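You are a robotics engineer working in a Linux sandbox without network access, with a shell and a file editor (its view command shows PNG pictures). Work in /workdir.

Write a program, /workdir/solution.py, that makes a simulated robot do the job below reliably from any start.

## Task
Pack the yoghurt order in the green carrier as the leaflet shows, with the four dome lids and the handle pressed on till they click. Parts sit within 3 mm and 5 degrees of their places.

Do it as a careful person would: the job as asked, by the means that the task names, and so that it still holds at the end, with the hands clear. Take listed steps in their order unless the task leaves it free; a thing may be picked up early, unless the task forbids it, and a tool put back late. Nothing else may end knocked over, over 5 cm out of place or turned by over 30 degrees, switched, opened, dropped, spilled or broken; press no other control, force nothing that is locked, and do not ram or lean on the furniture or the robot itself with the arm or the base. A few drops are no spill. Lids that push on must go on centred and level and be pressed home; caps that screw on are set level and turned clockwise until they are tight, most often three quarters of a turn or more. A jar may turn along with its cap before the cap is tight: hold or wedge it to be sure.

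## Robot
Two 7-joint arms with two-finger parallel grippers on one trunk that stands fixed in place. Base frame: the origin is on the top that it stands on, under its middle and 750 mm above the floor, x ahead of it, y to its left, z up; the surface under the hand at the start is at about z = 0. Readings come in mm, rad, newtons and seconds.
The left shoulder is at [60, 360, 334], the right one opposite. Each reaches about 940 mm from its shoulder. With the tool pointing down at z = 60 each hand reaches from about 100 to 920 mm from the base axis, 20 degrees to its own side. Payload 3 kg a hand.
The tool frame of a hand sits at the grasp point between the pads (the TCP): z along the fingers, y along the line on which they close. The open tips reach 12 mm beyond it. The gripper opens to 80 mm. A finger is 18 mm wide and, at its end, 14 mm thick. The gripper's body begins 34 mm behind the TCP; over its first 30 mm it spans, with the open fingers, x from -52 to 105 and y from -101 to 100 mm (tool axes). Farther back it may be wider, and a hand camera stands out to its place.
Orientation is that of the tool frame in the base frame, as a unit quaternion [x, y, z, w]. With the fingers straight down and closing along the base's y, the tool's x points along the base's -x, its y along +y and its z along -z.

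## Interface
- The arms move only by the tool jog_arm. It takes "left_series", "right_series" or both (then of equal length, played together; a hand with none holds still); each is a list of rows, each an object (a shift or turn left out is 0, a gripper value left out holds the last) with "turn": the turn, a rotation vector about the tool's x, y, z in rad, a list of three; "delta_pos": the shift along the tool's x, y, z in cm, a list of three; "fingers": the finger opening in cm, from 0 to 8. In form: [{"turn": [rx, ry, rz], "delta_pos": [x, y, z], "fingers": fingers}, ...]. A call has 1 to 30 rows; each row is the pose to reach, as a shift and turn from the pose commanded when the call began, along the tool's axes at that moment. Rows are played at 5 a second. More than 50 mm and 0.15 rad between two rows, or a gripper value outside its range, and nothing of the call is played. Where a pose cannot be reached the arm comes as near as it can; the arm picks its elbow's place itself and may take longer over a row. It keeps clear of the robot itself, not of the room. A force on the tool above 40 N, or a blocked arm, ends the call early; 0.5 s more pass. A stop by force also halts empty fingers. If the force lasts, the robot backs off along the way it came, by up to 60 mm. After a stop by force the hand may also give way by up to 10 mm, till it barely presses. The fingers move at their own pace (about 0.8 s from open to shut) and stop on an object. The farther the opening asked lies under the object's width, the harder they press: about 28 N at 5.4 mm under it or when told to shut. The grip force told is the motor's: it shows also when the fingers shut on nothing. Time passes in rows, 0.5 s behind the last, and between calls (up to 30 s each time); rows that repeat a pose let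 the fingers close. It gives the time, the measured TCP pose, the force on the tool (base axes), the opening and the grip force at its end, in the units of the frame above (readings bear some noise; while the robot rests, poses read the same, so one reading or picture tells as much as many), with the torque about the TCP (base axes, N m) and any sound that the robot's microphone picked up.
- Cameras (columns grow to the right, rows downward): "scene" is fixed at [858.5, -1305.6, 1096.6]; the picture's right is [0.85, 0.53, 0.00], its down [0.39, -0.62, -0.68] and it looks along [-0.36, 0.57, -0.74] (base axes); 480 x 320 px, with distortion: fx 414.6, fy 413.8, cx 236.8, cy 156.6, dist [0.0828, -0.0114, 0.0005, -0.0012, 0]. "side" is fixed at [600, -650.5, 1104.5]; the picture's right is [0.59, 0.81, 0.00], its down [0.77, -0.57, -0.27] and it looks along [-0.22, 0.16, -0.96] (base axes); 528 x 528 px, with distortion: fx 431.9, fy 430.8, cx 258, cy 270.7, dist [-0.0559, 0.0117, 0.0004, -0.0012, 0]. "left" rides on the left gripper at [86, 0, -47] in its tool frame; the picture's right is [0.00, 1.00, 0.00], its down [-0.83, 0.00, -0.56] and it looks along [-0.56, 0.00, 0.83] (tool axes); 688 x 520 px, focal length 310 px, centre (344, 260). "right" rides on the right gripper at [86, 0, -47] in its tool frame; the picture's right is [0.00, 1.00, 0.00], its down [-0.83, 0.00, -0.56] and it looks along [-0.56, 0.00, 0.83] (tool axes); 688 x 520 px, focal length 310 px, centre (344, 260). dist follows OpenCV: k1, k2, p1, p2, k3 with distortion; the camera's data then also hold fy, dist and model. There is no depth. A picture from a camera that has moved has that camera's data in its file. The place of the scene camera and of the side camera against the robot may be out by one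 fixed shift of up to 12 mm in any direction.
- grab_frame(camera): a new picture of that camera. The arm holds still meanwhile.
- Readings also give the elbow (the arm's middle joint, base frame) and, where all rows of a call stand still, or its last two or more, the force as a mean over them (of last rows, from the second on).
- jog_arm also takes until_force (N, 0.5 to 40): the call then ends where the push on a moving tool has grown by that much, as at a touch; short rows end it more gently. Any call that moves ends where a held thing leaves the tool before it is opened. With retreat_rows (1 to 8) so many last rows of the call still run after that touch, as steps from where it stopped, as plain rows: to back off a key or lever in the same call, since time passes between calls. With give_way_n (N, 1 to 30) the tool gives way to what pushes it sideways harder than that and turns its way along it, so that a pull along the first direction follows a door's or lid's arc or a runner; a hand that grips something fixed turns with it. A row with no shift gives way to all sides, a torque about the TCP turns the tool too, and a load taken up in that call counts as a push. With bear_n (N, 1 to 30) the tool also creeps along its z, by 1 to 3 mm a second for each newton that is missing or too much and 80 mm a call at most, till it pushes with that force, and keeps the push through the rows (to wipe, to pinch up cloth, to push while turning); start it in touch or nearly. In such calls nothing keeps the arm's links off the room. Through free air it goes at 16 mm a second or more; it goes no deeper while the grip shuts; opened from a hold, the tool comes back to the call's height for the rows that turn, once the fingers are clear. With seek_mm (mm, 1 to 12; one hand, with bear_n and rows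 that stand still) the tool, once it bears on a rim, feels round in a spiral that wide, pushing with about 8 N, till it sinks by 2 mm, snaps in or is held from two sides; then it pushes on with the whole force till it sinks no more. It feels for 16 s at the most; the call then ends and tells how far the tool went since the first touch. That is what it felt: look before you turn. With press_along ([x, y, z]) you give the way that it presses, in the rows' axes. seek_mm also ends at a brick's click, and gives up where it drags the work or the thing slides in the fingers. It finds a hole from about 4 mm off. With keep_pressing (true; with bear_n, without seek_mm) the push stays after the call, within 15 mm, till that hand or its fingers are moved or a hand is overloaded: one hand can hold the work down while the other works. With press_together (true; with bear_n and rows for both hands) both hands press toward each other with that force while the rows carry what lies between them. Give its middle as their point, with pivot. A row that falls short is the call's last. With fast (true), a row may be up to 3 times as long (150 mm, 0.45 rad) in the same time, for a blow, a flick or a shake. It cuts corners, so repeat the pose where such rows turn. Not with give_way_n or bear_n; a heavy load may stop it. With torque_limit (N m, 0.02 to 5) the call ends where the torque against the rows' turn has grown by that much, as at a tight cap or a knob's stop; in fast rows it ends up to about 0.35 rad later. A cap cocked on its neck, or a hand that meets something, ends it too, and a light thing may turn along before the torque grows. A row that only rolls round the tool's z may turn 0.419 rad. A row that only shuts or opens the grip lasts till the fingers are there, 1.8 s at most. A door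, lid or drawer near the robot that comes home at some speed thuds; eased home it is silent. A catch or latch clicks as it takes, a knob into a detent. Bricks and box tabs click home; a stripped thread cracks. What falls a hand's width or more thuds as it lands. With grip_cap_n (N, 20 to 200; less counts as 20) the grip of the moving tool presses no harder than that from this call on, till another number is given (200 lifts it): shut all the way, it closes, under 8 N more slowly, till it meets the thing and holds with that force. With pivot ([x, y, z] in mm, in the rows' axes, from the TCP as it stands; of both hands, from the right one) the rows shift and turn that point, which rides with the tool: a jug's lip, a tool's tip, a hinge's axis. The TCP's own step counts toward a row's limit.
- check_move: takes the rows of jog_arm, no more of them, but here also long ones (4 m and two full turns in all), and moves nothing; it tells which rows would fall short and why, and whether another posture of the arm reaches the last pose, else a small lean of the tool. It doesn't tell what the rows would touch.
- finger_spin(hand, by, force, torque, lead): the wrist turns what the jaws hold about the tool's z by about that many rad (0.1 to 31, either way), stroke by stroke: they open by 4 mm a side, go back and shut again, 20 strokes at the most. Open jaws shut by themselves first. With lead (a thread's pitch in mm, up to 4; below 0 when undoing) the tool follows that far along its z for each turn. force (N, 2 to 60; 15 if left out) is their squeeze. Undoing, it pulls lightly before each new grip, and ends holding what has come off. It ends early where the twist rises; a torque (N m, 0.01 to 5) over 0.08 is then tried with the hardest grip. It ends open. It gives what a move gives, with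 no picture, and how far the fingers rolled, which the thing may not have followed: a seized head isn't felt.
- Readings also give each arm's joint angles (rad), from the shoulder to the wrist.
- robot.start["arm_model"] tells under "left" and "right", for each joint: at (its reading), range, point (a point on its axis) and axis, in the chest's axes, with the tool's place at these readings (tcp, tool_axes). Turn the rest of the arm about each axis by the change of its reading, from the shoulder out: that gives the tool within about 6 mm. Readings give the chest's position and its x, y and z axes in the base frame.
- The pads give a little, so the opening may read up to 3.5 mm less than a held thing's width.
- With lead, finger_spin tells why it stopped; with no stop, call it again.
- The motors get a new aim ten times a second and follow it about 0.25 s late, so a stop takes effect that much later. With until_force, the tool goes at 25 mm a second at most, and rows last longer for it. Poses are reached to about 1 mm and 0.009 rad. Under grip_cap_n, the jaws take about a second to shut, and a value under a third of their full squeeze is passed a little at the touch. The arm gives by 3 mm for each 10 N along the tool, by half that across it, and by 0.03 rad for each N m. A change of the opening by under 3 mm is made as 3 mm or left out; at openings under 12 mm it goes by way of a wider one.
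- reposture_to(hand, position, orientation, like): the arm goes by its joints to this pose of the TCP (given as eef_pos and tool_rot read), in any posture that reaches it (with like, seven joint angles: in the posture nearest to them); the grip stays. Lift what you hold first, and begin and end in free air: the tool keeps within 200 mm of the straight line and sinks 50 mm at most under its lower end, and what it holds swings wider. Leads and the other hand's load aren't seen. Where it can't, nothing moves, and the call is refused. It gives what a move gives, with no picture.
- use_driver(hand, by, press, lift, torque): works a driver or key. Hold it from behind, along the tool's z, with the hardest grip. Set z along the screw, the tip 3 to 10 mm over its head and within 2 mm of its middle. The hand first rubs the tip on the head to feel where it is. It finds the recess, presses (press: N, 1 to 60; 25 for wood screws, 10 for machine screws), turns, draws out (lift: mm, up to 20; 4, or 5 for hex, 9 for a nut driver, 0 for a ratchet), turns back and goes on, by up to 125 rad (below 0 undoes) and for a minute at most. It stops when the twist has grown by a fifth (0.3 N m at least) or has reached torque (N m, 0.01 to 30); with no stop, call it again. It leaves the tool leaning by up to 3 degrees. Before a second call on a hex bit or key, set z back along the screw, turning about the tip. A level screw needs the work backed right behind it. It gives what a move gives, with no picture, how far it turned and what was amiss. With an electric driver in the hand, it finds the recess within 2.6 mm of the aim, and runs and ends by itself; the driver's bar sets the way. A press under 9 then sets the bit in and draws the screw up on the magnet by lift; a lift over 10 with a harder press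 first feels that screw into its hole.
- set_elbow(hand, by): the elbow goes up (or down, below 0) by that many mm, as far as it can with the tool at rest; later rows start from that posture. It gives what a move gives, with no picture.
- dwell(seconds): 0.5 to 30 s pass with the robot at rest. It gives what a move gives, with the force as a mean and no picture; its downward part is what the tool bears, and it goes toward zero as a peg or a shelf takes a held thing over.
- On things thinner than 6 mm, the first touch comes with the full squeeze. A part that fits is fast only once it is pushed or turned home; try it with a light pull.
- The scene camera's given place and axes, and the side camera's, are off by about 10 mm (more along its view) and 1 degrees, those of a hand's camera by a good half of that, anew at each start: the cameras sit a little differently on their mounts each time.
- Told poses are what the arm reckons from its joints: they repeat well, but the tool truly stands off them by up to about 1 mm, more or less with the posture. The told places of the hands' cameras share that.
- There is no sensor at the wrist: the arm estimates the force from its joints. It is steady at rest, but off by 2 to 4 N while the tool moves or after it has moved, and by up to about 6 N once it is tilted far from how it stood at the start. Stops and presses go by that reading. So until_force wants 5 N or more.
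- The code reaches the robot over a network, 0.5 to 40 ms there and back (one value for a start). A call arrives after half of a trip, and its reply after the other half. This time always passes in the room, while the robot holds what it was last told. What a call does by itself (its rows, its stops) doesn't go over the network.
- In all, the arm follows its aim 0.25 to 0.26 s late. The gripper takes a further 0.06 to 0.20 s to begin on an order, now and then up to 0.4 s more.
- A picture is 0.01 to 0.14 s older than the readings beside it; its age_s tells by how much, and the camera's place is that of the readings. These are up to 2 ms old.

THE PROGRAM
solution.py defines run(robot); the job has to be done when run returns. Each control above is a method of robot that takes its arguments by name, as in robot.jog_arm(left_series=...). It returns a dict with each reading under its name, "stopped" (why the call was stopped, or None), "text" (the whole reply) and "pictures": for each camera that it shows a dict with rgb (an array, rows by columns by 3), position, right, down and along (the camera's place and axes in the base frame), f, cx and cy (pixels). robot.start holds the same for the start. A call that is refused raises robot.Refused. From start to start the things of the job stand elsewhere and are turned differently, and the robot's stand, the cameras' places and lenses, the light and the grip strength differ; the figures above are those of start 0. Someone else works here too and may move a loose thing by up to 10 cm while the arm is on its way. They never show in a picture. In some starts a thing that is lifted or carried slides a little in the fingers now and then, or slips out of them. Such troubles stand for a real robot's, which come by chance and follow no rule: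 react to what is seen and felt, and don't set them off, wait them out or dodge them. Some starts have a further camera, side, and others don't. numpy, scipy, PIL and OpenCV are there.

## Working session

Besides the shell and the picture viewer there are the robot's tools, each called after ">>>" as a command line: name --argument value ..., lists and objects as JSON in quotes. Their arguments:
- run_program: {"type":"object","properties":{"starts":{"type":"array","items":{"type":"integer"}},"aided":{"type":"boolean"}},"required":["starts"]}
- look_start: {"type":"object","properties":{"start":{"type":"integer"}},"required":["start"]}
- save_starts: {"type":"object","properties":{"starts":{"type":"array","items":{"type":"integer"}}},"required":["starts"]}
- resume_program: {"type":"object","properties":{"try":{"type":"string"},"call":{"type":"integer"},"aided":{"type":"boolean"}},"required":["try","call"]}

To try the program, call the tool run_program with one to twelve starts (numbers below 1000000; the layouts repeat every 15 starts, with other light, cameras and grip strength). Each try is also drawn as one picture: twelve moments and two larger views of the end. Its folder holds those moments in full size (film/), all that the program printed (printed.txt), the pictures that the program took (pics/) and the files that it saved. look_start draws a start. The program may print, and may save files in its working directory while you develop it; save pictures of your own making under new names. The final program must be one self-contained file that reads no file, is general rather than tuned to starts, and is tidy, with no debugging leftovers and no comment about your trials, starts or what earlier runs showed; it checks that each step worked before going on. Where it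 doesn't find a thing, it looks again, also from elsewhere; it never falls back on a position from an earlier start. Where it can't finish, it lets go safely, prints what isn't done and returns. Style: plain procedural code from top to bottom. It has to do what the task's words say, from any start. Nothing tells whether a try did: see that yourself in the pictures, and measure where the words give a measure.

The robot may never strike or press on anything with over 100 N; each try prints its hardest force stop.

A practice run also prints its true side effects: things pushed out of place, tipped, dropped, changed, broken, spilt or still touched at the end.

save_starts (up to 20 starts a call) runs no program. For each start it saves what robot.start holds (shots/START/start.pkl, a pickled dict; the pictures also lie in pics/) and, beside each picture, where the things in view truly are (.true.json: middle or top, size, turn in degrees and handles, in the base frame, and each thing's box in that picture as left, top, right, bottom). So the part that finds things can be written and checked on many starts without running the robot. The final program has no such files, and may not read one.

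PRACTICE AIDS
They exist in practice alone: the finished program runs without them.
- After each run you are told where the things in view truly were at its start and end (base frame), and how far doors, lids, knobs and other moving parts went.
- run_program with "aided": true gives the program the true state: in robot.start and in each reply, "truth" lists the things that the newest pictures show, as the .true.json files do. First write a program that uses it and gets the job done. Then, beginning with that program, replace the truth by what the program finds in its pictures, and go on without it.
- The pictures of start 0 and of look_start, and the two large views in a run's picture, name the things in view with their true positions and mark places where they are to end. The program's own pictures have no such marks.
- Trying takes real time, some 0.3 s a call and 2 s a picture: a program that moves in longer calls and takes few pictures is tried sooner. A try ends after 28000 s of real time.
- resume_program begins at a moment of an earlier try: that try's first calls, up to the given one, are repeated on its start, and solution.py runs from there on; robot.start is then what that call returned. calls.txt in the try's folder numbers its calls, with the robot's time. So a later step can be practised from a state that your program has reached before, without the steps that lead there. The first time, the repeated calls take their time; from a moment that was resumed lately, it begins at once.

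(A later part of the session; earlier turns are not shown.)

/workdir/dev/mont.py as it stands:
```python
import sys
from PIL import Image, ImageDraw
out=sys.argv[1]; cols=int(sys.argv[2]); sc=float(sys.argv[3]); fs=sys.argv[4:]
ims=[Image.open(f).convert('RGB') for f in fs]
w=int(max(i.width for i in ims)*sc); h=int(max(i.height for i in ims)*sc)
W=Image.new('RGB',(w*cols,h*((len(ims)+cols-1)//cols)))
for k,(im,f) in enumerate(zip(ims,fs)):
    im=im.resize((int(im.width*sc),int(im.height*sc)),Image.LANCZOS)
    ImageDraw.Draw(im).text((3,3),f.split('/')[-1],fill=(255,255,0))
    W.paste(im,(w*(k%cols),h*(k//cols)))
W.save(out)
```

```bash
cd /workdir; grep -E "travel|REFUSED|NO IK" runs/003_start0/printed.txt | cut -c1-230| head -18; cd runs/003_start0/pics; ls *_right.png | tail -n +2 > /tmp/l; python3 ../../../dev/mont.py /workdir/pics/m.png 3 1 $(sed -n '9,17p' /tmp/l);  python3 ../../../dev/mont.py /workdir/pics/m2.png 3 1 $(sed -n '18,21p;1p;6p' /tmp/l)
```

```text
travel [ 440.4 -453.   212.9] err [ 0.   0.2 -0.1] [ 0.03 -0.03  0.11] q [-0.38  0.06  0.19  2.29 -0.12  1.38 -0.13] dq [ 0.01  0.   -0.01 -0.    0.    0.   -0.  ] dt 2.0 real 0.7 None [-1.0, 0.5, -1.8]
travel [ 401.7 -386.   212.9] err [-0.4 -0.3 -0.1] [-0.    0.11  0.07] q [-0.05 -0.21  0.19  2.64 -0.46  1.14 -0.63] dq [-0.01 -0.    0.01  0.   -0.   -0.   -0.  ] dt 1.4 real 0.5 None [-1.6, 1.5, 1.2]
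travel [ 401.7 -520.   212.9] err [-0.3 -0.8 -0.2] [ 0.03  0.   -0.27] q [ 0.16 -0.02 -0.72  2.4   0.26  1.31  0.35] dq [-0.07  0.    0.07  0.    0.   -0.   -0.  ] dt 2.2 real 0.8 None [-1.1, 1.6, 0.1]
travel [ 358.9 -476.3  200. ] err [-0.3  0.2  0.1] [ 0.16 -0.17 -0.01] q [-0.47 -0.43  0.    2.89  0.35  0.8   1.02] dq [ 0.   -0.   -0.01  0.    0.    0.   -0.  ] dt 1.9 real 0.6 None [0.0, 0.1, 0.9]
travel [ 358.9 -429.7  200. ] err [ 0. -0.  0.] [0.05 0.26 0.03] q [-0.14 -0.57 -0.02  3.03 -0.43  0.65 -1.56] dq [ 0.02  0.   -0.02 -0.   -0.01  0.01  0.01] dt 4.2 real 1.7 None [-1.1, 3.0, -0.7]
travel [ 367.3 -453.8  200. ] err [ 0.  -0.1 -0.2] [0.02 0.23 0.02] q [-0.25 -0.48 -0.06  2.94 -0.04  0.69 -3.23] dq [-0.01  0.    0.01 -0.    0.01  0.   -0.01] dt 2.9 real 1.1 None [-1.7, 2.2, 1.7]
travel [ 375.8 -453.   200. ] err [ 0.1 -0.5  0.3] [-0.1  -0.02  0.12] q [-0.26 -0.36 -0.    2.8  -0.06  0.87 -0.22] dq [-0.01  0.    0.01 -0.    0.    0.   -0.01] dt 4.7 real 1.6 None [-0.5, 1.6, 0.7]
travel [ 481.8 -521.6  221.7] err [0.3 0.2 0.1] [ 0.02 -0.06  0.19] q [-0.39  0.4  -0.02  1.84  0.09  1.78  0.09] dq [ 0.04  0.   -0.04 -0.    0.01  0.   -0.01] dt 2.2 real 0.7 None [-1.6, 2.0, 0.1]
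travel [ 471.7 -498.   200. ] err [-0.1  0.  -0.3] [-0.14  0.19 -0.08] q [-0.18  0.19 -0.08  2.16 -0.14  1.37 -0.2 ] dq [ 0.01  0.   -0.01 -0.   -0.    0.    0.  ] dt 1.3 real 0.4 None [-1.0, 1.1, -1.1]
travel [ 525.4 -453.   200. ] err [ 0.6  0.2 -0.2] [ 0.11 -0.06 -0.03] q [-0.13  0.3  -0.03  1.99 -0.08  1.44 -0.13] dq [ 0.01 -0.   -0.01 -0.    0.   -0.   -0.01] dt 1.1 real 0.4 None [-1.3, 2.5, 1.1]
travel [ 463. -417.  200.] err [-0.5 -0.1  0.2] [ 0.02 -0.25 -0.06] q [-0.09 -0.2  -0.01  2.69 -0.29  0.66 -1.44] dq [-0.01 -0.    0.01  0.    0.   -0.    0.  ] dt 2.5 real 0.8 None [-0.3, 1.3, 0.4]
travel [ 404.  -826.9  200. ] err [-0.1 -0.5  0.1] [ 0.1   0.15 -0.09] q [-0.95  0.22  0.02  2.2  -0.2   0.6   0.8 ] dq [ 0.07 -0.   -0.07 -0.    0.02  0.   -0.02] dt 3.7 real 1.4 None [-2.2, 3.8, 1.4]
travel [ 470.2 -824.   200. ] err [-0.2  0.3  0.3] [-0.08 -0.06  0.14] q [-0.72  0.63 -0.    1.49 -0.38  1.5  -0.61] dq [-0.01 -0.    0.01  0.   -0.01 -0.    0.  ] dt 2.6 real 0.8 None [-2.3, 2.5, -0.3]
travel [ 479.6 -586.6  200. ] err [-0.3 -0.1  0.2] [-0.18 -0.1   0.04] q [-0.6  -0.07  0.1   2.63 -0.2   0.34  0.47] dq [ 0.05 -0.   -0.05  0.   -0.01 -0.    0.01] dt 2.5 real 0.8 None [-1.0, -0.2, 1.7]
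travel [ 538.2 -621.8  200. ] err [ 0.4 -0.1 -0.5] [0.17 0.01 0.02] q [-0.57  0.51  0.08  1.67 -0.02  1.56  0.04] dq [ 0.01  0.   -0.02 -0.    0.01  0.   -0.01] dt 2.4 real 0.9 None [-1.2, 2.1, -0.6]
travel [ 425.8 -271.8  200. ] err [ 0.4 -0.1 -0.2] [-0.05 -0.   -0.06] q [ 0.16 -0.17  0.04  2.6   0.12  0.96 -2.85] dq [-0.02  0.    0.02 -0.    0.    0.   -0.  ] dt 4.6 real 1.4 None [0.6, 1.1, 0.5]
travel [ 452.8 -215.8  200. ] err [-0.1  0.1  0.1] [0.05 0.01 0.09] q [ 0.46  0.1   0.02  2.28 -0.32  1.29 -0.39] dq [-0.02 -0.    0.02  0.   -0.    0.    0.  ] dt 4.0 real 1.2 None [0.7, 2.8, -0.7]
travel [ 527.7 -347.9  200. ] err [ 0.2  0.1 -0.2] [ 0.03  0.05 -0.25] q [-1.3   0.41  1.42  2.29 -0.61  1.12 -3.33] dq [-0.    0.01  0.   -0.   -0.01  0.01  0.01] dt 4.7 real 1.5 None [0.0, 1.9, 0.8]
```

View /workdir/pics/m.png

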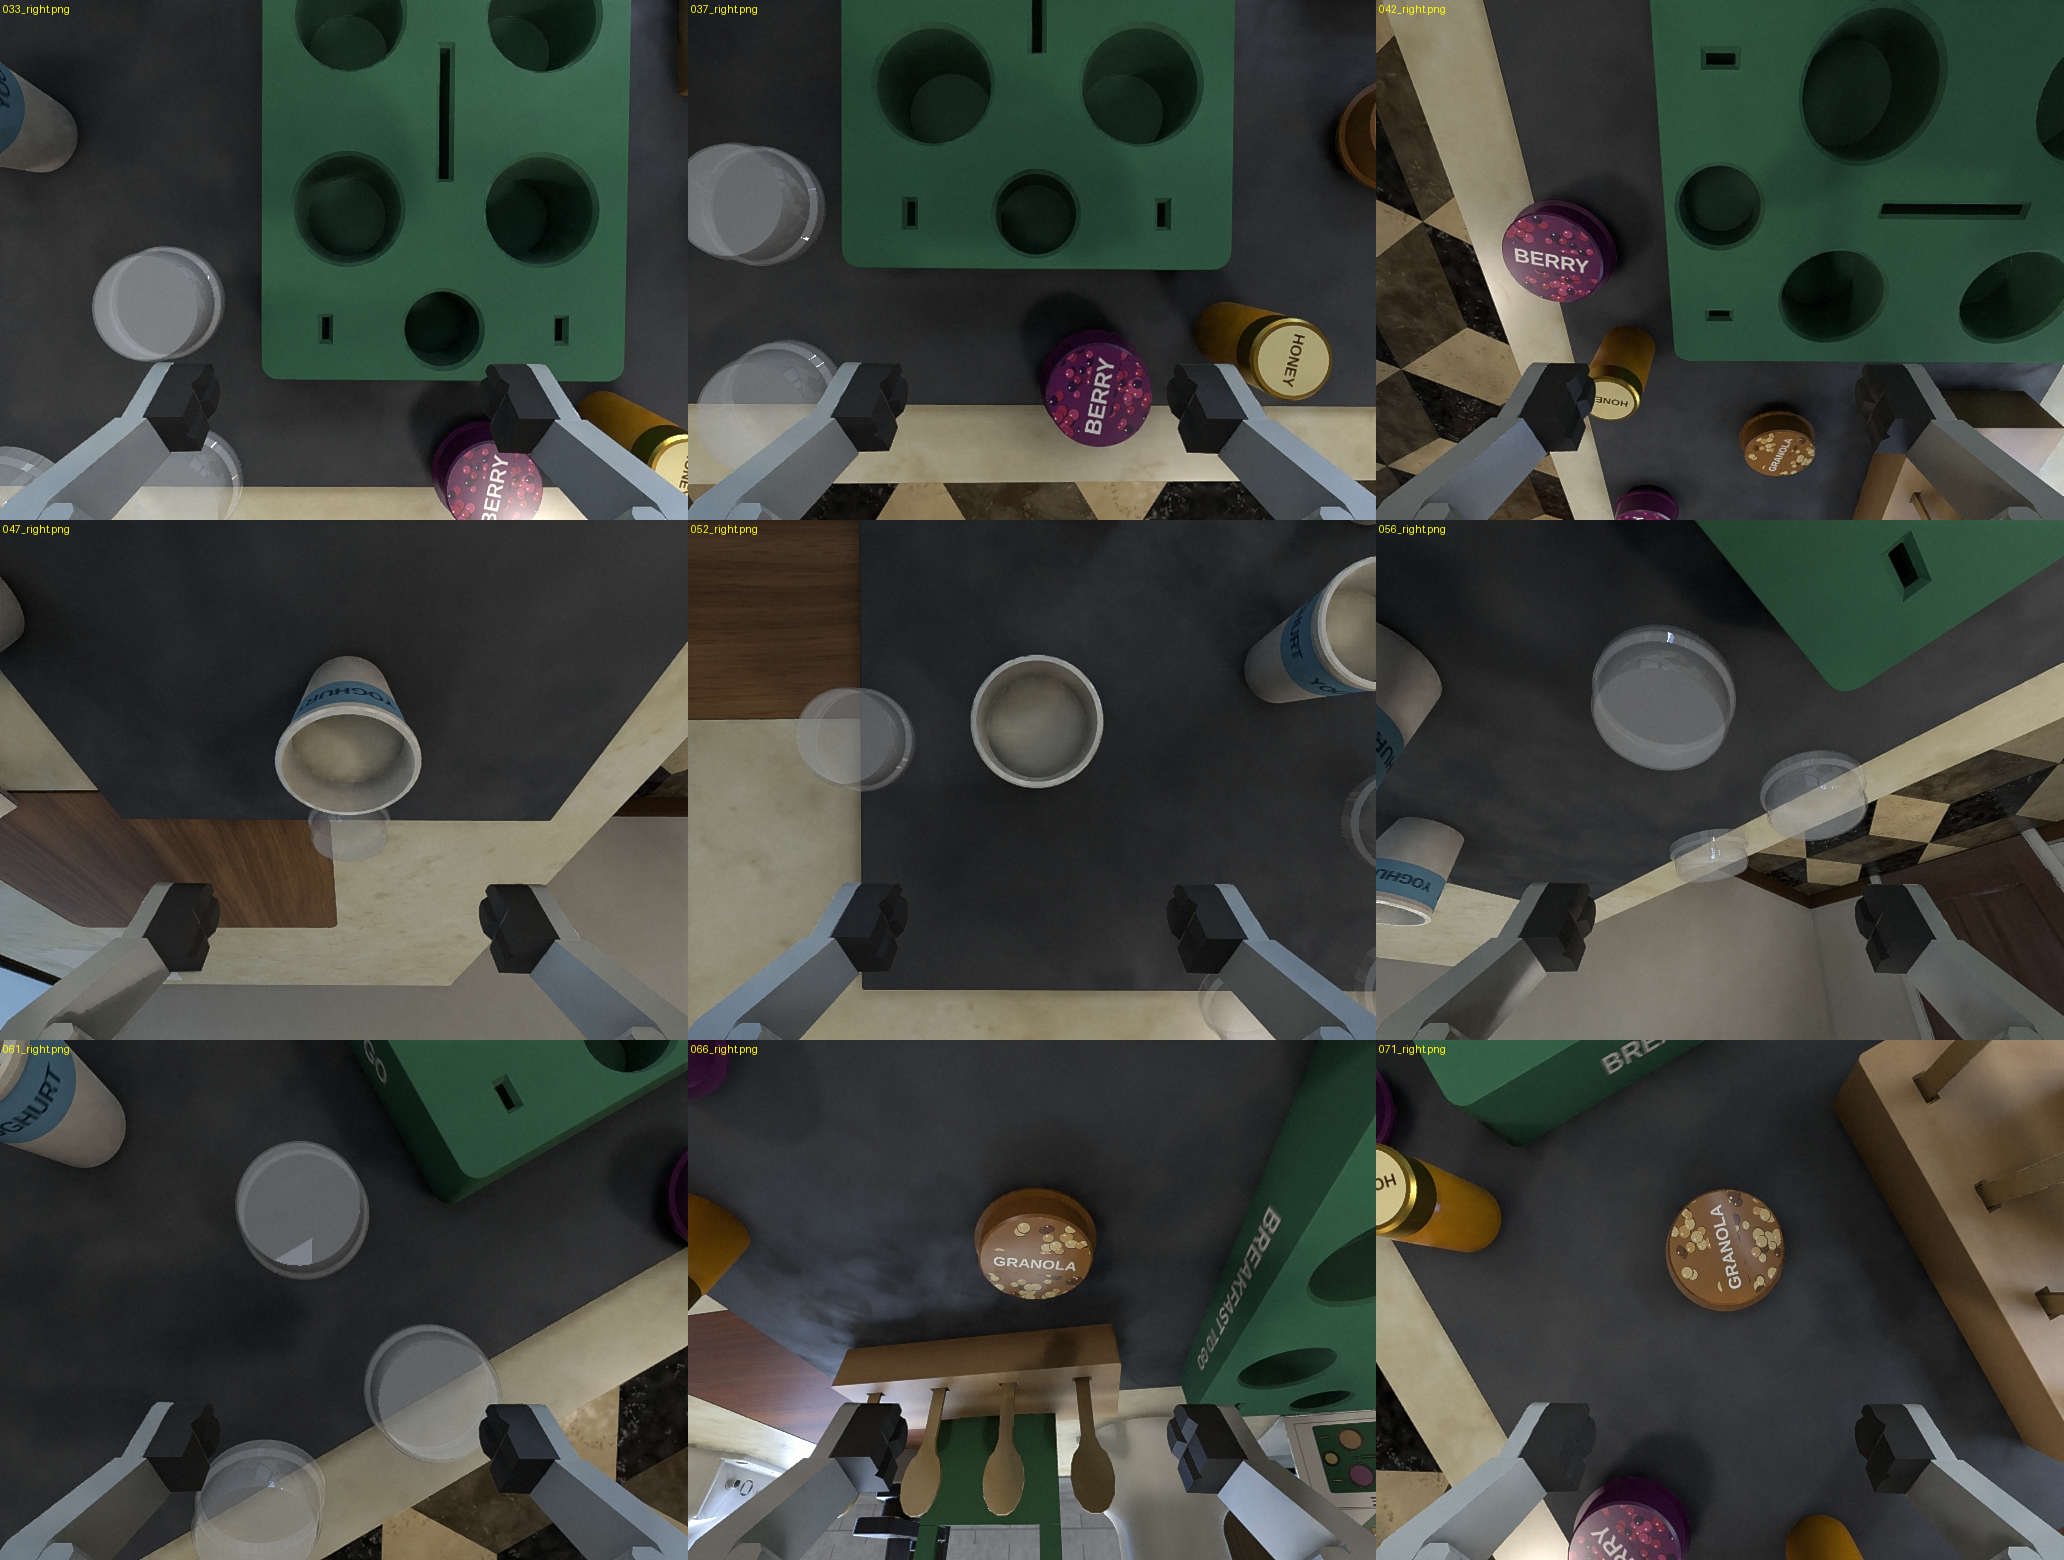

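View /workdir/pics/m2.png

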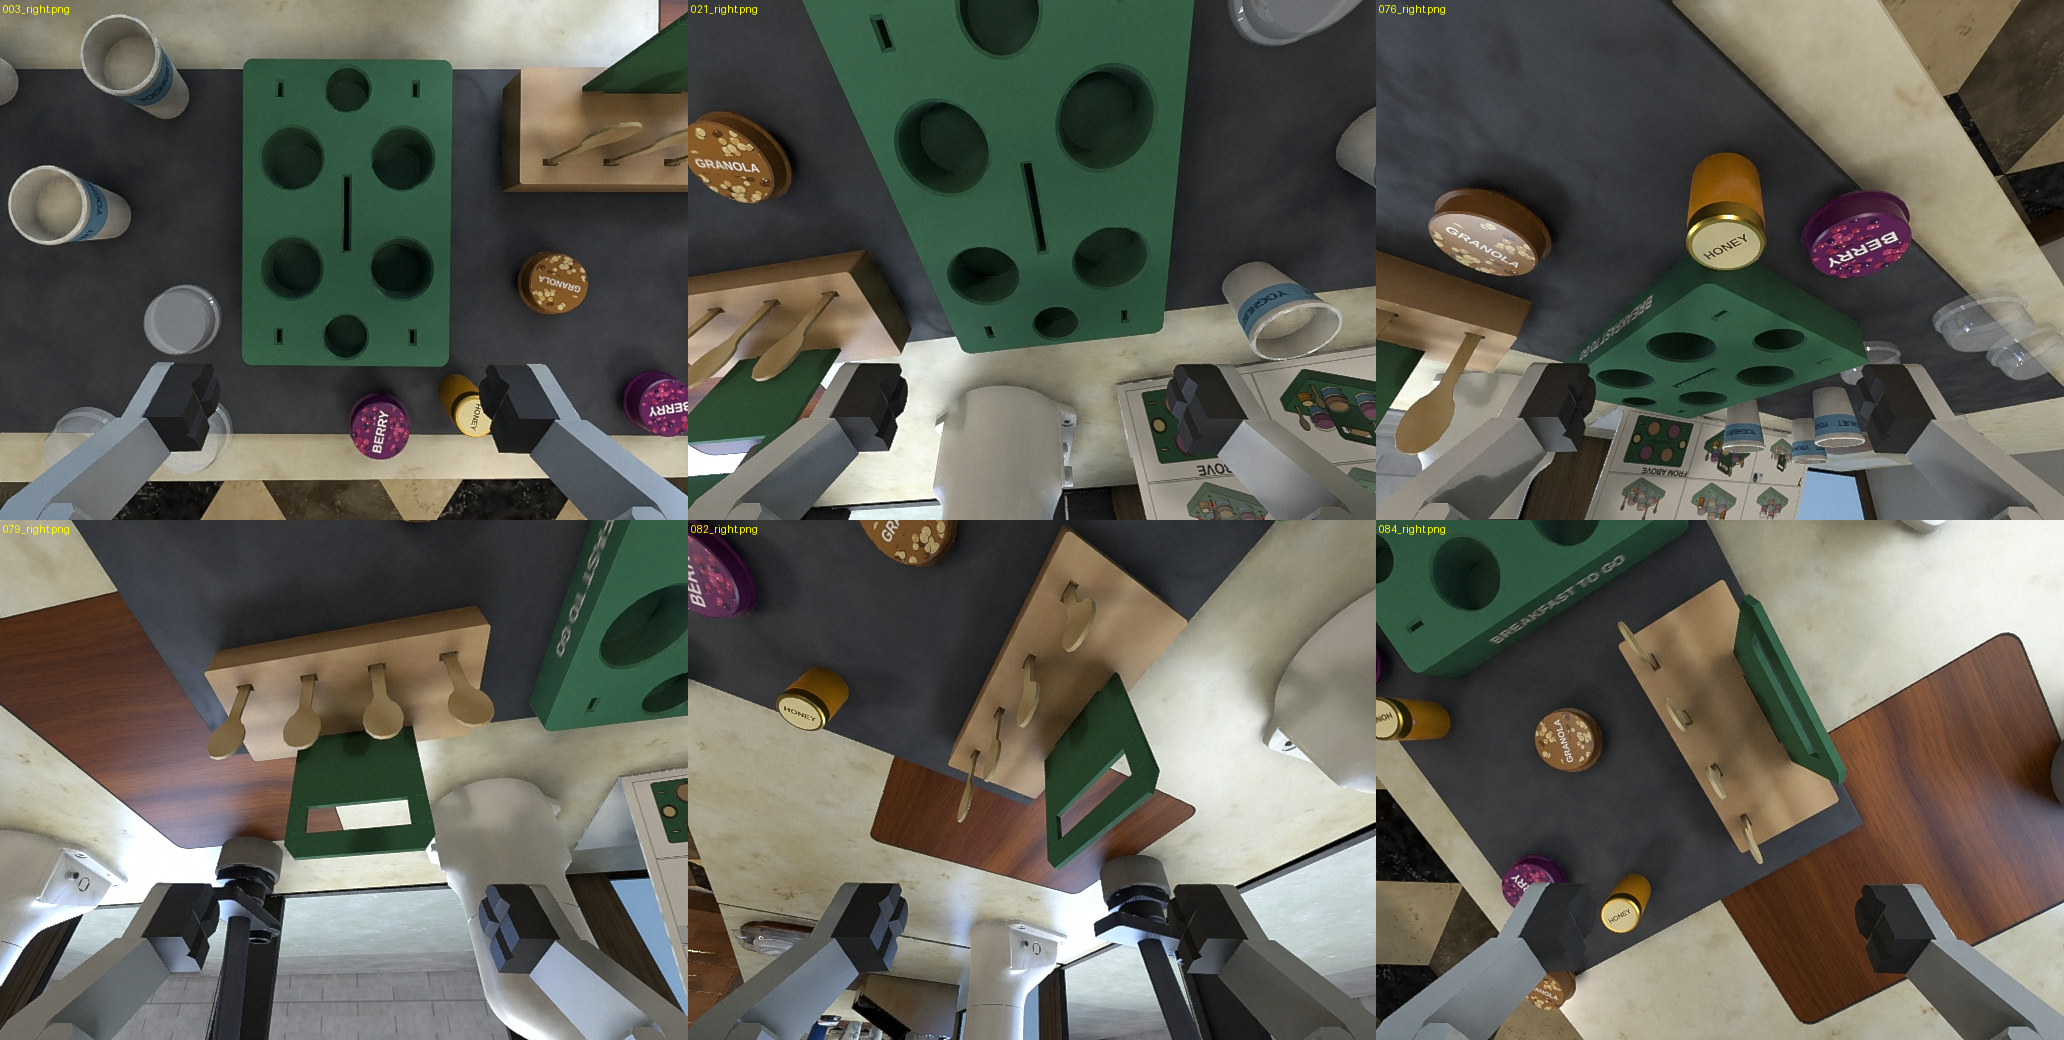

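```bash
cd /workdir; cat > dev/cal0.py <<'EOF'
import numpy as np, cv2, pickle, glob
from scipy.spatial.transform import Rotation as Rot
from scipy.optimize import least_squares
np.set_printoptions(precision=3,suppress=True,linewidth=200)
V=[pickle.load(open(f,'rb')) for f in sorted(glob.glob('runs/003_start0/v*.pkl'))]
for v in V:
    c=v['pic'];r=v['r']
    c['R']=np.array([c['right'],c['down'],c['along']]);u,s,w=np.linalg.svd(c['R']);c['R']=u@w
    Rt=Rot.from_quat(r['right_tool_rot']).as_matrix()
    c['mount']=Rt.T@(c['position']-r['right_eef_pos']),c['R']@Rt
    c['img']=cv2.GaussianBlur(c['rgb'].astype(np.float32),(0,0),0.7)
def proj(c,P,cal):
    X=(P-c['position'])@c['R'].T-cal[:3]
    X=X@Rot.from_rotvec(cal[3:6]/300).as_matrix()
    r2=(X[:,:2]**2).sum(1,keepdims=True)/X[:,2:]**2
    return (c['f']+cal[6])*X[:,:2]/X[:,2:]*(1+cal[7]*.01*r2)+[c['cx']+cal[8],c['cy']+cal[9]]
def circ(x,y,z,r,n=40):
    a=np.arange(n)*2*np.pi/n
    return np.c_[x+r*np.cos(a),y+r*np.sin(a),z+0*a],np.c_[-np.sin(a),np.cos(a),0*a]
def seg(a,b,n):
    t=(np.arange(n)[:,None]+.5)/n;a=np.array(a,float);b=np.array(b,float)
    return a+t*(b-a),np.tile((b-a)/np.linalg.norm(b-a),(n,1))
def rect(x,y,z,a,b,na,nb,k=0):
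    return [seg([x-a+k,y+s*b,z],[x+a-k,y+s*b,z],na) for s in(1,-1)]+[seg([x+s*a,y-b+k,z],[x+s*a,y+b-k,z],nb) for s in(1,-1)]
def carrier(g):
    x,y,yaw,z,a,b,hx,hy,hr,ox,orr,sx,sy,sa,sb,ha,hb,sz=g
    L=rect(0,0,z,a,b,40,30,10)
    for i in(1,-1):
        L.append(circ(i*ox,0,z,orr,30))
        for j in(1,-1):
            L.append(circ(i*hx,j*hy,z,hr));L+=rect(i*sx,j*sy,z-sz,sa,sb,4,2,0.5)
    L+=rect(0,0,z-sz,ha,hb,12,2,.5)
    P=np.concatenate([l[0] for l in L]);T=np.concatenate([l[1] for l in L])
    R=Rot.from_euler('z',yaw,degrees=True).as_matrix()
    return P@R.T+[x,y,0],T@R.T
def finger_mask(uv): return ~((uv[:,1]>355)&(np.abs(uv[:,0]-344)>118))
def match(c,P,T,cal,rng):
    uv=proj(c,P,cal);t=proj(c,P+T*.1,cal)-uv;t/=np.linalg.norm(t,axis=1)[:,None];n=np.c_[-t[:,1],t[:,0]]
    s=np.arange(-rng-1,rng+1.01,.25)
    xy=(uv[:,None]+s[None,:,None]*n[:,None]).astype(np.float32)
    pr=cv2.remap(c['img'],xy[...,0],xy[...,1],cv2.INTER_CUBIC)
    g=np.linalg.norm(pr[:,4:]-pr[:,:-4],axis=2);s=s[2:-2]
    k=np.argmax(g,1);ok=(g.max(1)>4)&(k>0)&(k<len(s)-1)&(uv>5).all(1)&(uv<[683,515]).all(1)&finger_mask(uv)
    return ok,uv+s[k][:,None]*n,n
def draw(c,P,cal,sc=2):
    im=cv2.resize(c['rgb'],None,fx=sc,fy=sc,interpolation=cv2.INTER_CUBIC)
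    for u in proj(c,P,cal): 
        if np.abs(u).max()<5000: cv2.circle(im,(int(round(((u[0]+.5)*sc-.5)*16)),int(round(((u[1]+.5)*sc-.5)*16))),12,(255,0,0),-1,cv2.LINE_AA,4)
    return im
if __name__=='__main__':
    for v in V[:21:3]: print(v['pic']['mount'][0],v['pic']['mount'][1].ravel())
    g=np.array([363,-453,0,42,125,85,45,45,26,100,18,100,55,5.5,2,30,3,2.]);cal=np.zeros(10)
    cs=[v['pic'] for v in V[:11]]
    for it,rng in enumerate([14,10,8,6,4,3,2,2,1.5,1.5,1.5]):
        P,T=carrier(g);M=[match(c,P,T,cal,rng) for c in cs]
        def res(x):
            P,_=carrier(x[10:])
            w=np.r_[[.01]*6,[100 if it<7 else .01]*2,[100]*2,[.01]*3,[100 if it<3 else .01]*15]
            return np.concatenate([((proj(c,P[ok],x[:10])-m[ok])*n[ok]).sum(1) for c,(ok,m,n) in zip(cs,M)]+[w*(x-np.r_[cal,g])])
        r=least_squares(res,np.r_[cal,g],loss='soft_l1',f_scale=max(.3,rng/6));cal,g=r.x[:10],r.x[10:]
        print(rng,np.median(np.abs(r.fun)),cal,g)
    pickle.dump((cal,g),open('dev/cal0.pkl','wb'))
    P,T=carrier(g)
    cv2.imwrite('pics/m.png',np.hstack([draw(cs[i],P,cal,3)[:,600:1500] for i in (0,9)])[...,::-1])
    for c in cs:
        ok,m,n=match(c,P,T,cal,1.5)
        r=least_squares(lambda x:((proj(c,carrier(np.r_[x,g[4:]])[0][ok],cal)-m[ok])*n[ok]).sum(1),g[:4],loss='soft_l1',f_scale=.3);print(r.x-g[:4],np.median(np.abs(r.fun)))
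EOF
python3 dev/cal0.py
```

```text
[ 85.545   0.236 -47.51 ] [-0.     1.    -0.001 -0.827 -0.001 -0.562 -0.562  0.001  0.827]
[ 86.079  -0.036 -47.465] [ 0.001  1.    -0.001 -0.827  0.    -0.563 -0.563  0.001  0.827]
[ 85.824   0.263 -47.439] [ 0.001  1.     0.001 -0.827  0.001 -0.562 -0.562 -0.001  0.827]
[ 85.776   0.082 -47.374] [-0.     1.    -0.001 -0.827 -0.    -0.563 -0.563  0.001  0.827]
[ 85.858  -0.059 -47.317] [ 0.001  1.    -0.    -0.827  0.001 -0.563 -0.563  0.001  0.827]
[ 85.549  -0.089 -47.76 ] [-0.     1.     0.    -0.827 -0.    -0.562 -0.562 -0.001  0.827]
[ 85.718  -0.121 -47.267] [ 0.001  1.     0.    -0.827  0.001 -0.562 -0.562 -0.     0.827]
14 0.7568202153059749 [-1.054  2.194  4.462 -3.159 -1.016 -1.377  0.005 -0.005 -0.001 -0.002] [ 363.589 -452.678   -0.128   41.999  124.988   85.013   45.024   45.009   25.233  100.245   17.638  100.002   54.98     5.495    1.343   30.004    1.928    2.007]
10 0.6078044002153551 [-1.285  2.169  4.893 -3.345 -1.006 -0.61   0.007 -0.001 -0.004 -0.003] [ 363.672 -452.712   -0.316   41.988  124.954   85.011   45.028   45.009   25.399  100.274   17.64   100.145   54.978    5.49     1.266   30.006    1.694    2.008]
8 0.5371622707338941 [-1.245  2.198  4.877 -3.298 -1.019 -0.8    0.009  0.002 -0.006 -0.004] [ 363.655 -452.716   -0.276   41.978  124.937   85.011   45.033   45.008   25.41   100.291   17.641  100.354   54.976    5.486    1.235   30.008    1.684    2.008]
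6 0.5067285703579906 [-1.281  2.067  5.237 -3.327 -0.93  -1.088  0.01   0.006 -0.009 -0.005] [ 363.479 -452.677   -0.214   41.228  125.019   85.167   45.112   45.053   25.421  100.614   17.662  100.934   54.054    5.333    0.276   30.355    1.963    1.355]
4 0.4061301776270108 [-1.357  2.067  5.077 -3.346 -0.892 -0.778  0.011  0.008 -0.011 -0.006] [ 363.44  -452.626   -0.256   41.106  125.162   85.278   45.117   45.026   25.335  100.677   17.66   100.931   53.47     5.328    0.021   30.364    2.271    0.855]
3 0.32146136384632884 [-1.448  2.028  5.014 -3.402 -0.857 -0.365  0.012  0.009 -0.012 -0.007] [ 363.412 -452.619   -0.314   40.958  125.281   85.357   45.08    44.974   25.234  100.769   17.664  100.909   53.25     5.365   -0.003   30.379    2.263    0.563]
2 0.2511673588972608 [-1.389  1.91   5.15  -3.511 -0.944 -0.416  0.012  0.01  -0.013 -0.008] [ 363.347 -452.688   -0.308   40.692  125.36    85.382   44.976   44.908   25.094  100.809   17.662  100.867   53.222    5.342   -0.003   30.378    2.253    0.37 ]
2 0.24633089831998112 [-1.416  1.927  4.81  -3.463 -0.9   -0.451  0.447  0.239 -0.014 -0.009] [ 363.339 -452.702   -0.3     40.589  125.352   85.381   44.95    44.919   25.069  100.803   17.666  100.808   53.227    5.343   -0.001   30.363    2.257    0.287]
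1.5 0.23366173045140637 [-1.401  1.868  4.954 -3.52  -0.899 -0.515  0.288  0.219 -0.015 -0.01 ] [ 363.313 -452.724   -0.289   40.508  125.379   85.392   44.945   44.919   25.046  100.817   17.66   100.806   53.233    5.357   -0.001   30.366    2.256    0.212]
1.5 0.24686235499299758 [-1.409  1.892  4.948 -3.501 -0.883 -0.534  0.261  0.215 -0.016 -0.011] [ 363.311 -452.721   -0.287   40.522  125.388   85.394   44.949   44.926   25.047  100.823   17.662  100.831   53.242    5.351   -0.001   30.378    2.249    0.229]
1.5 0.24908033907294677 [-1.407  1.877  4.951 -3.516 -0.89  -0.518  0.278  0.208 -0.017 -0.012] [ 363.309 -452.723   -0.29    40.511  125.387   85.395   44.947   44.923   25.045  100.834   17.663  100.825   53.238    5.356   -0.002   30.375    2.248    0.218]
[ 0.147 -0.18  -0.017 -0.34 ] 0.13752072064859916
[-0.246  0.031 -0.068 -0.135] 0.1358086001202744
[-0.227  0.152  0.06  -0.132] 0.13845842851156193
[0.036 0.023 0.009 0.076] 0.2333872665290217
[0.028 0.125 0.011 0.026] 0.18191275229349307
[ 0.071 -0.067 -0.015 -0.036] 0.14759698567075535
[0.005 0.001 0.009 0.057] 0.20609693295226902
[-0.397  0.028  0.022 -0.234] 0.22568630678906976
[ 0.097 -0.027  0.025  0.133] 0.22869049268962996
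[ 0.088 -0.028  0.007  0.013] 0.306540771900915
[-0.02  -0.021  0.009 -0.015] 0.2239531241301545
```

View /workdir/pics/m.png

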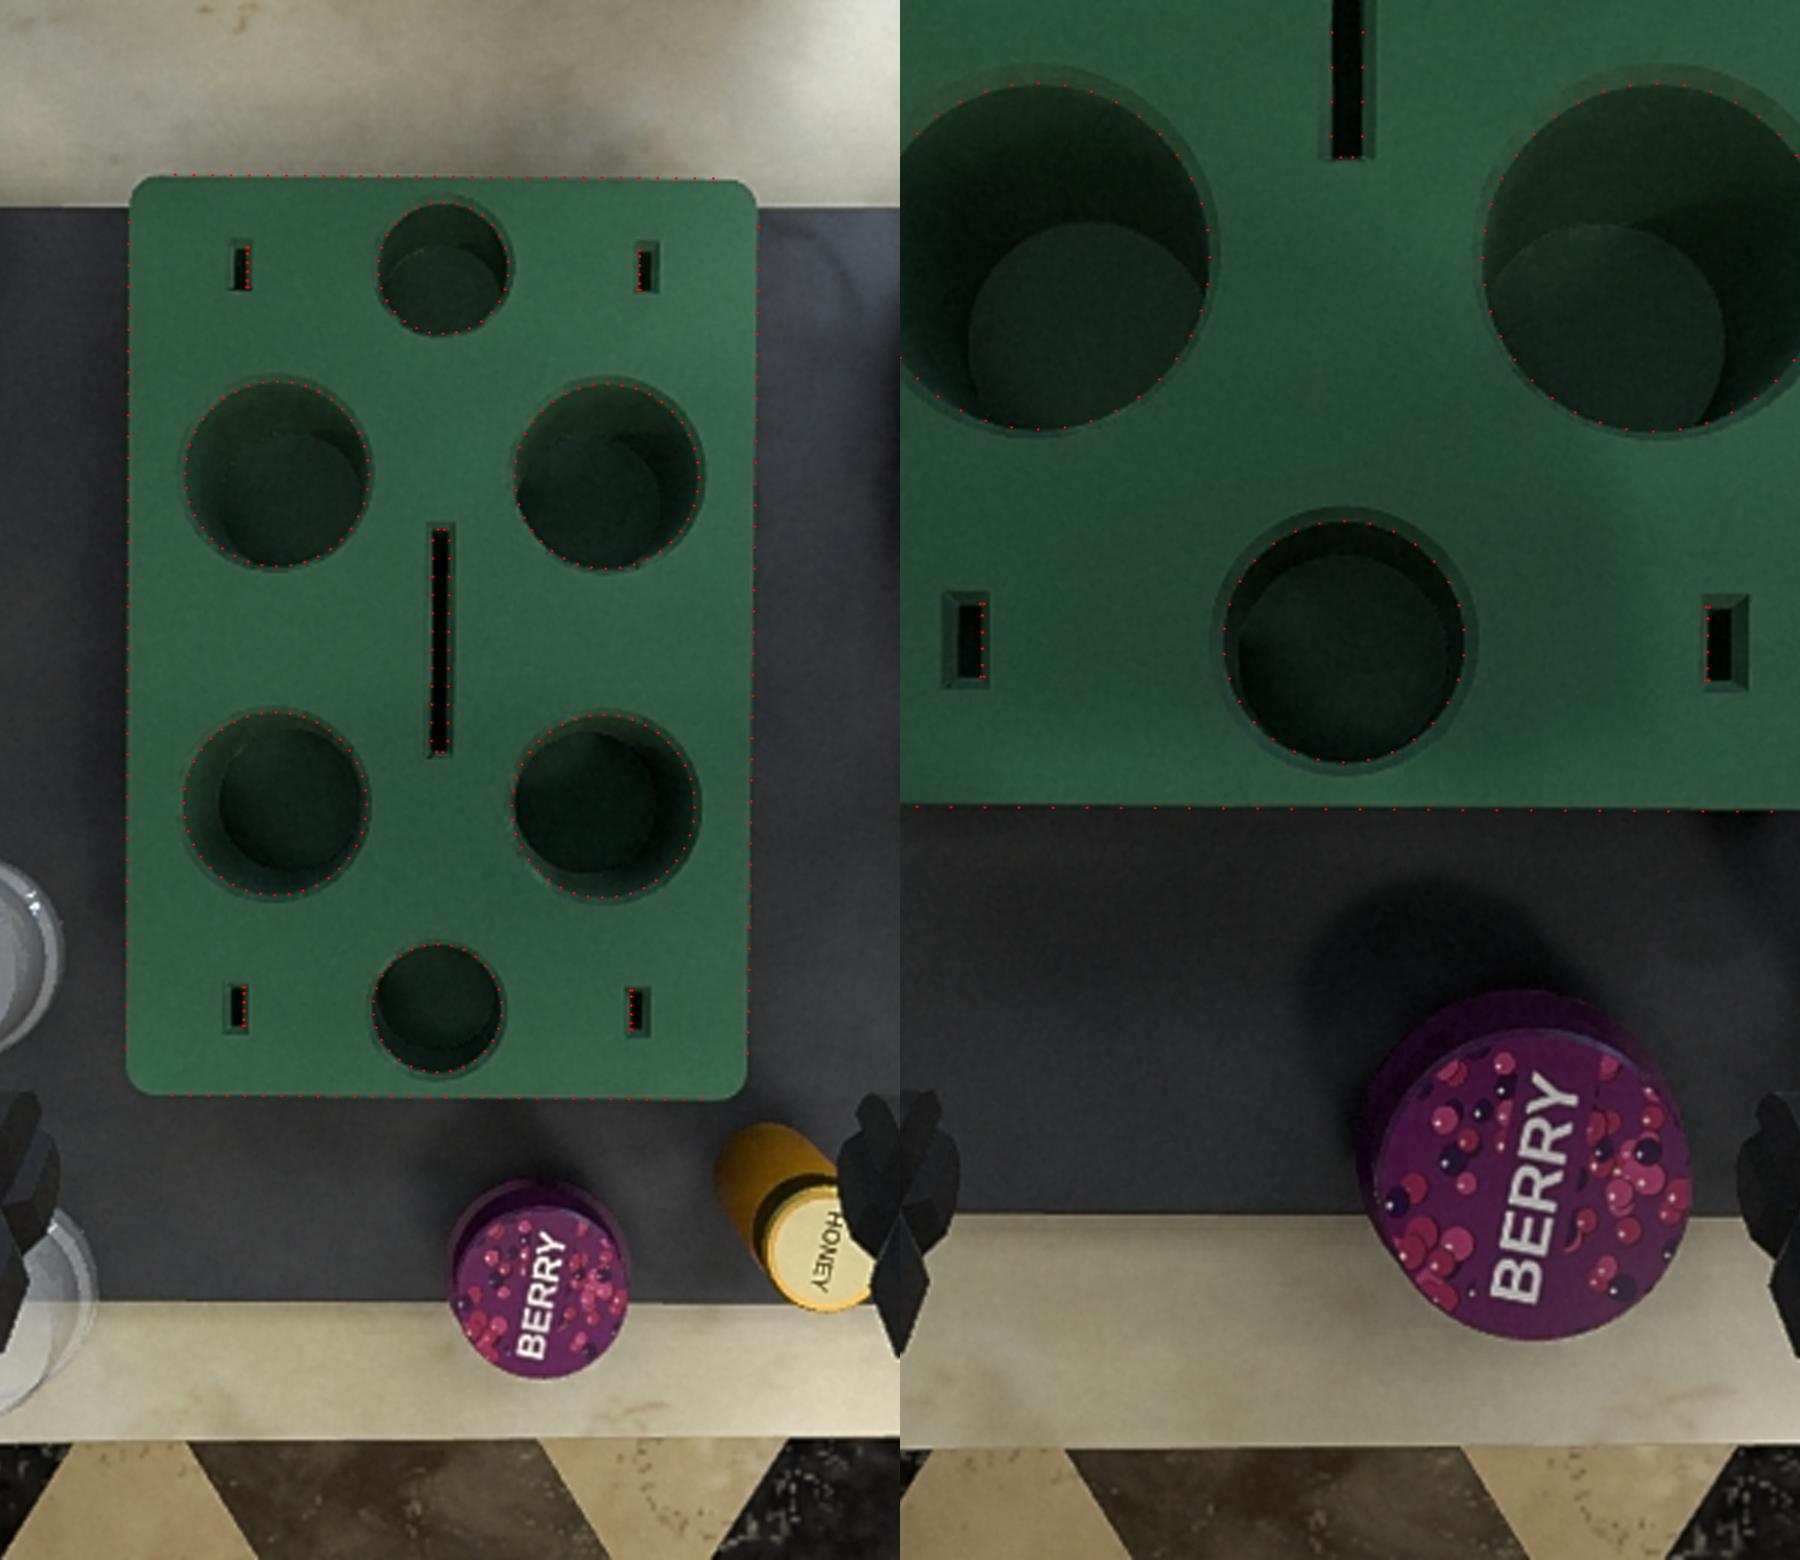

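```bash
cd /workdir; cat > dev/cal1.py <<'EOF'
import sys; sys.path.insert(0,'dev')
from cal0 import *
def carrier(g):
    x,y,yaw,z,a,b,hx,hy,hr,ox,orr,sx,sy,sa,sb,ha,hb,sz,hz,oz,gz=g
    L=rect(0,0,z,a,b,40,30,10)
    for i in(1,-1):
        L.append(circ(i*ox,0,z-oz,orr,30))
        for j in(1,-1):
            L.append(circ(i*hx,j*hy,z-hz,hr));L+=rect(i*sx,j*sy,z-sz,sa,sb,4,2,0.5)
    L+=rect(0,0,z-gz,ha,hb,12,2,.5)
    P=np.concatenate([l[0] for l in L]);T=np.concatenate([l[1] for l in L])
    R=Rot.from_euler('z',yaw,degrees=True).as_matrix()
    return P@R.T+[x,y,0],T@R.T
def tile(c,P,cal,ctr,half,sc):
    u=proj(c,np.array([ctr],float),cal)[0]
    M=np.array([[sc,0,half*sc-u[0]*sc],[0,sc,half*sc-u[1]*sc]])
    rgb=np.clip(255*(c['rgb']/255.)**0.7,0,255).astype('uint8')
    im=cv2.warpAffine(rgb,M,(2*half*sc,2*half*sc),flags=cv2.INTER_CUBIC)
    for w in proj(c,P,cal):
        w=M@np.r_[w,1]
        if np.abs(w).max()<5000: cv2.circle(im,(int(round(w[0]*16)),int(round(w[1]*16))),14,(255,0,0),-1,cv2.LINE_AA,4)
    return im
if __name__=='__main__':
    cal,_=pickle.load(open('dev/cal0.pkl','rb'));cal[6:]=0
    g=np.array([363.3,-452.7,-.3,42,125,85,45,45,25,101,17.6,101,55,5.4,1.6,30.4,2.3,2,2,2,2])
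    cs=[v['pic'] for v in V[:11]]
    for it,rng in enumerate([2,2,1.5,1.5,1.5,1.5]):
        P,T=carrier(g);M=[match(c,P,T,cal,rng) for c in cs]
        def res(x):
            P,_=carrier(x[10:])
            w=np.r_[[.01]*6,[100]*2,[100 if it<4 else 0.01]*2,[.01]*21]
            return np.concatenate([((proj(c,P[ok],x[:10])-m[ok])*n[ok]).sum(1) for c,(ok,m,n) in zip(cs,M)]+[w*(x-np.r_[cal,g])])
        r=least_squares(res,np.r_[cal,g],loss='soft_l1',f_scale=max(.3,rng/6));cal,g=r.x[:10],r.x[10:]
        print(rng,np.median(np.abs(r.fun)),cal,g)
        if it==3: pickle.dump((cal,g),open('dev/cal1.pkl','wb'))
    cal,g=pickle.load(open('dev/cal1.pkl','rb'))
    for c in cs:
        ok,m,n=match(c,P,T,cal,1.5)
        r=least_squares(lambda x:((proj(c,carrier(np.r_[x,g[4:]])[0][ok],cal)-m[ok])*n[ok]).sum(1),g[:4],loss='soft_l1',f_scale=.3);print(r.x-g[:4],np.median(np.abs(r.fun)))
    def rings(x,y,L): return np.concatenate([circ(x,y,8+z,r,36)[0] for r,z in L])
    pot=[(29,60),(26,60),(29,57),(21,0),(26,48),(24,30)];tub=[(25,22),(28.5,6),(28.5,4),(24,0)];hon=[(16,45),(16,37),(17,36),(17,0)];lid=[(31.5,0),(31.5,6),(28,23)]
    Ts=[tile(V[i]['pic'],rings(x,y,L),cal,[x,y,z],h,s) for i,x,y,z,L,h,s in [(11,404,-824,45,pot,90,3),(5,251,-619,45,pot,90,3),(15,421,-271,20,tub,90,3),(17,421,-271,20,tub,90,3),(17,549,-423,20,tub,90,3),(17,524,-351,30,hon,90,3),(9,524,-351,30,hon,90,3),(13,483,-590,20,lid,90,3),(14,483,-590,20,lid,90,3)]]
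    cv2.imwrite('pics/m.png',np.vstack([np.hstack(Ts[i:i+3]) for i in(0,3,6)])[...,::-1])
EOF
python3 dev/cal1.py
```

```text
2 0.16927737338223459 [-1.311  1.758  5.455 -3.632 -0.986 -0.601 -0.     0.001 -0.002 -0.001] [ 363.308 -452.719   -0.276   41.753  124.764   84.841   44.937   44.949   25.064  100.865   17.688  100.844   54.898    5.29     1.701   30.352    2.25     1.557    1.585    1.706    1.649]
2 0.24218939953493523 [-1.313  1.782  5.426 -3.608 -0.989 -0.596 -0.     0.001 -0.004 -0.002] [ 363.312 -452.713   -0.277   41.764  124.774   84.846   44.942   44.957   25.072  100.872   17.697  100.855   54.901    5.302    1.709   30.374    2.257    1.563    1.57     1.723    1.629]
1.5 0.2306319445134164 [-1.301  1.769  5.467 -3.617 -0.99  -0.661 -0.     0.002 -0.006 -0.003] [ 363.305 -452.728   -0.265   41.74   124.769   84.837   44.936   44.945   25.055  100.863   17.693  100.837   54.892    5.292    1.693   30.378    2.252    1.557    1.567    1.714    1.641]
1.5 0.24369286857545533 [-1.316  1.77   5.466 -3.611 -0.975 -0.643 -0.001  0.002 -0.008 -0.004] [ 363.304 -452.724   -0.269   41.733  124.77    84.839   44.94    44.95    25.054  100.874   17.692  100.853   54.897    5.293    1.696   30.378    2.256    1.579    1.574    1.723    1.618]
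1.5 0.1651470174868534 [-1.51   1.711  5.356 -3.057 -1.494 -0.419 -0.001  0.002 -0.866 -0.756] [ 363.306 -452.71    -0.317   41.743  124.848   84.914   44.959   44.981   25.074  100.908   17.684  100.926   54.932    5.305    1.69    30.386    2.25     1.538    1.524    1.611    1.527]
1.5 0.2407866270224619 [-1.515  1.721  5.328 -3.041 -1.531 -0.416 -0.001  0.002 -0.919 -0.771] [ 363.306 -452.71    -0.319   41.771  124.849   84.915   44.96    44.978   25.071  100.915   17.689  100.946   54.953    5.301    1.693   30.385    2.25     1.599    1.53     1.626    1.528]
[ 0.171 -0.19  -0.009 -0.285] 0.15856092024888885
[-0.21   0.042 -0.072 -0.085] 0.12607949385552403
[-0.222  0.11   0.069 -0.067] 0.125977504928874
[0.056 0.061 0.01  0.05 ] 0.1175480270829243
[ 0.039  0.085  0.021 -0.009] 0.12430123809251421
[-0.086 -0.093 -0.006 -0.242] 0.11285711195482745
[0.064 0.003 0.007 0.022] 0.1174454940215029
[-0.235 -0.131  0.018  0.05 ] 0.13374100374234502
[ 0.01  -0.048  0.038  0.136] 0.1230799040963008
[ 0.045  0.01  -0.01  -0.106] 0.13126615363162236
[ 0.014 -0.052  0.013  0.116] 0.12246005536953895
```

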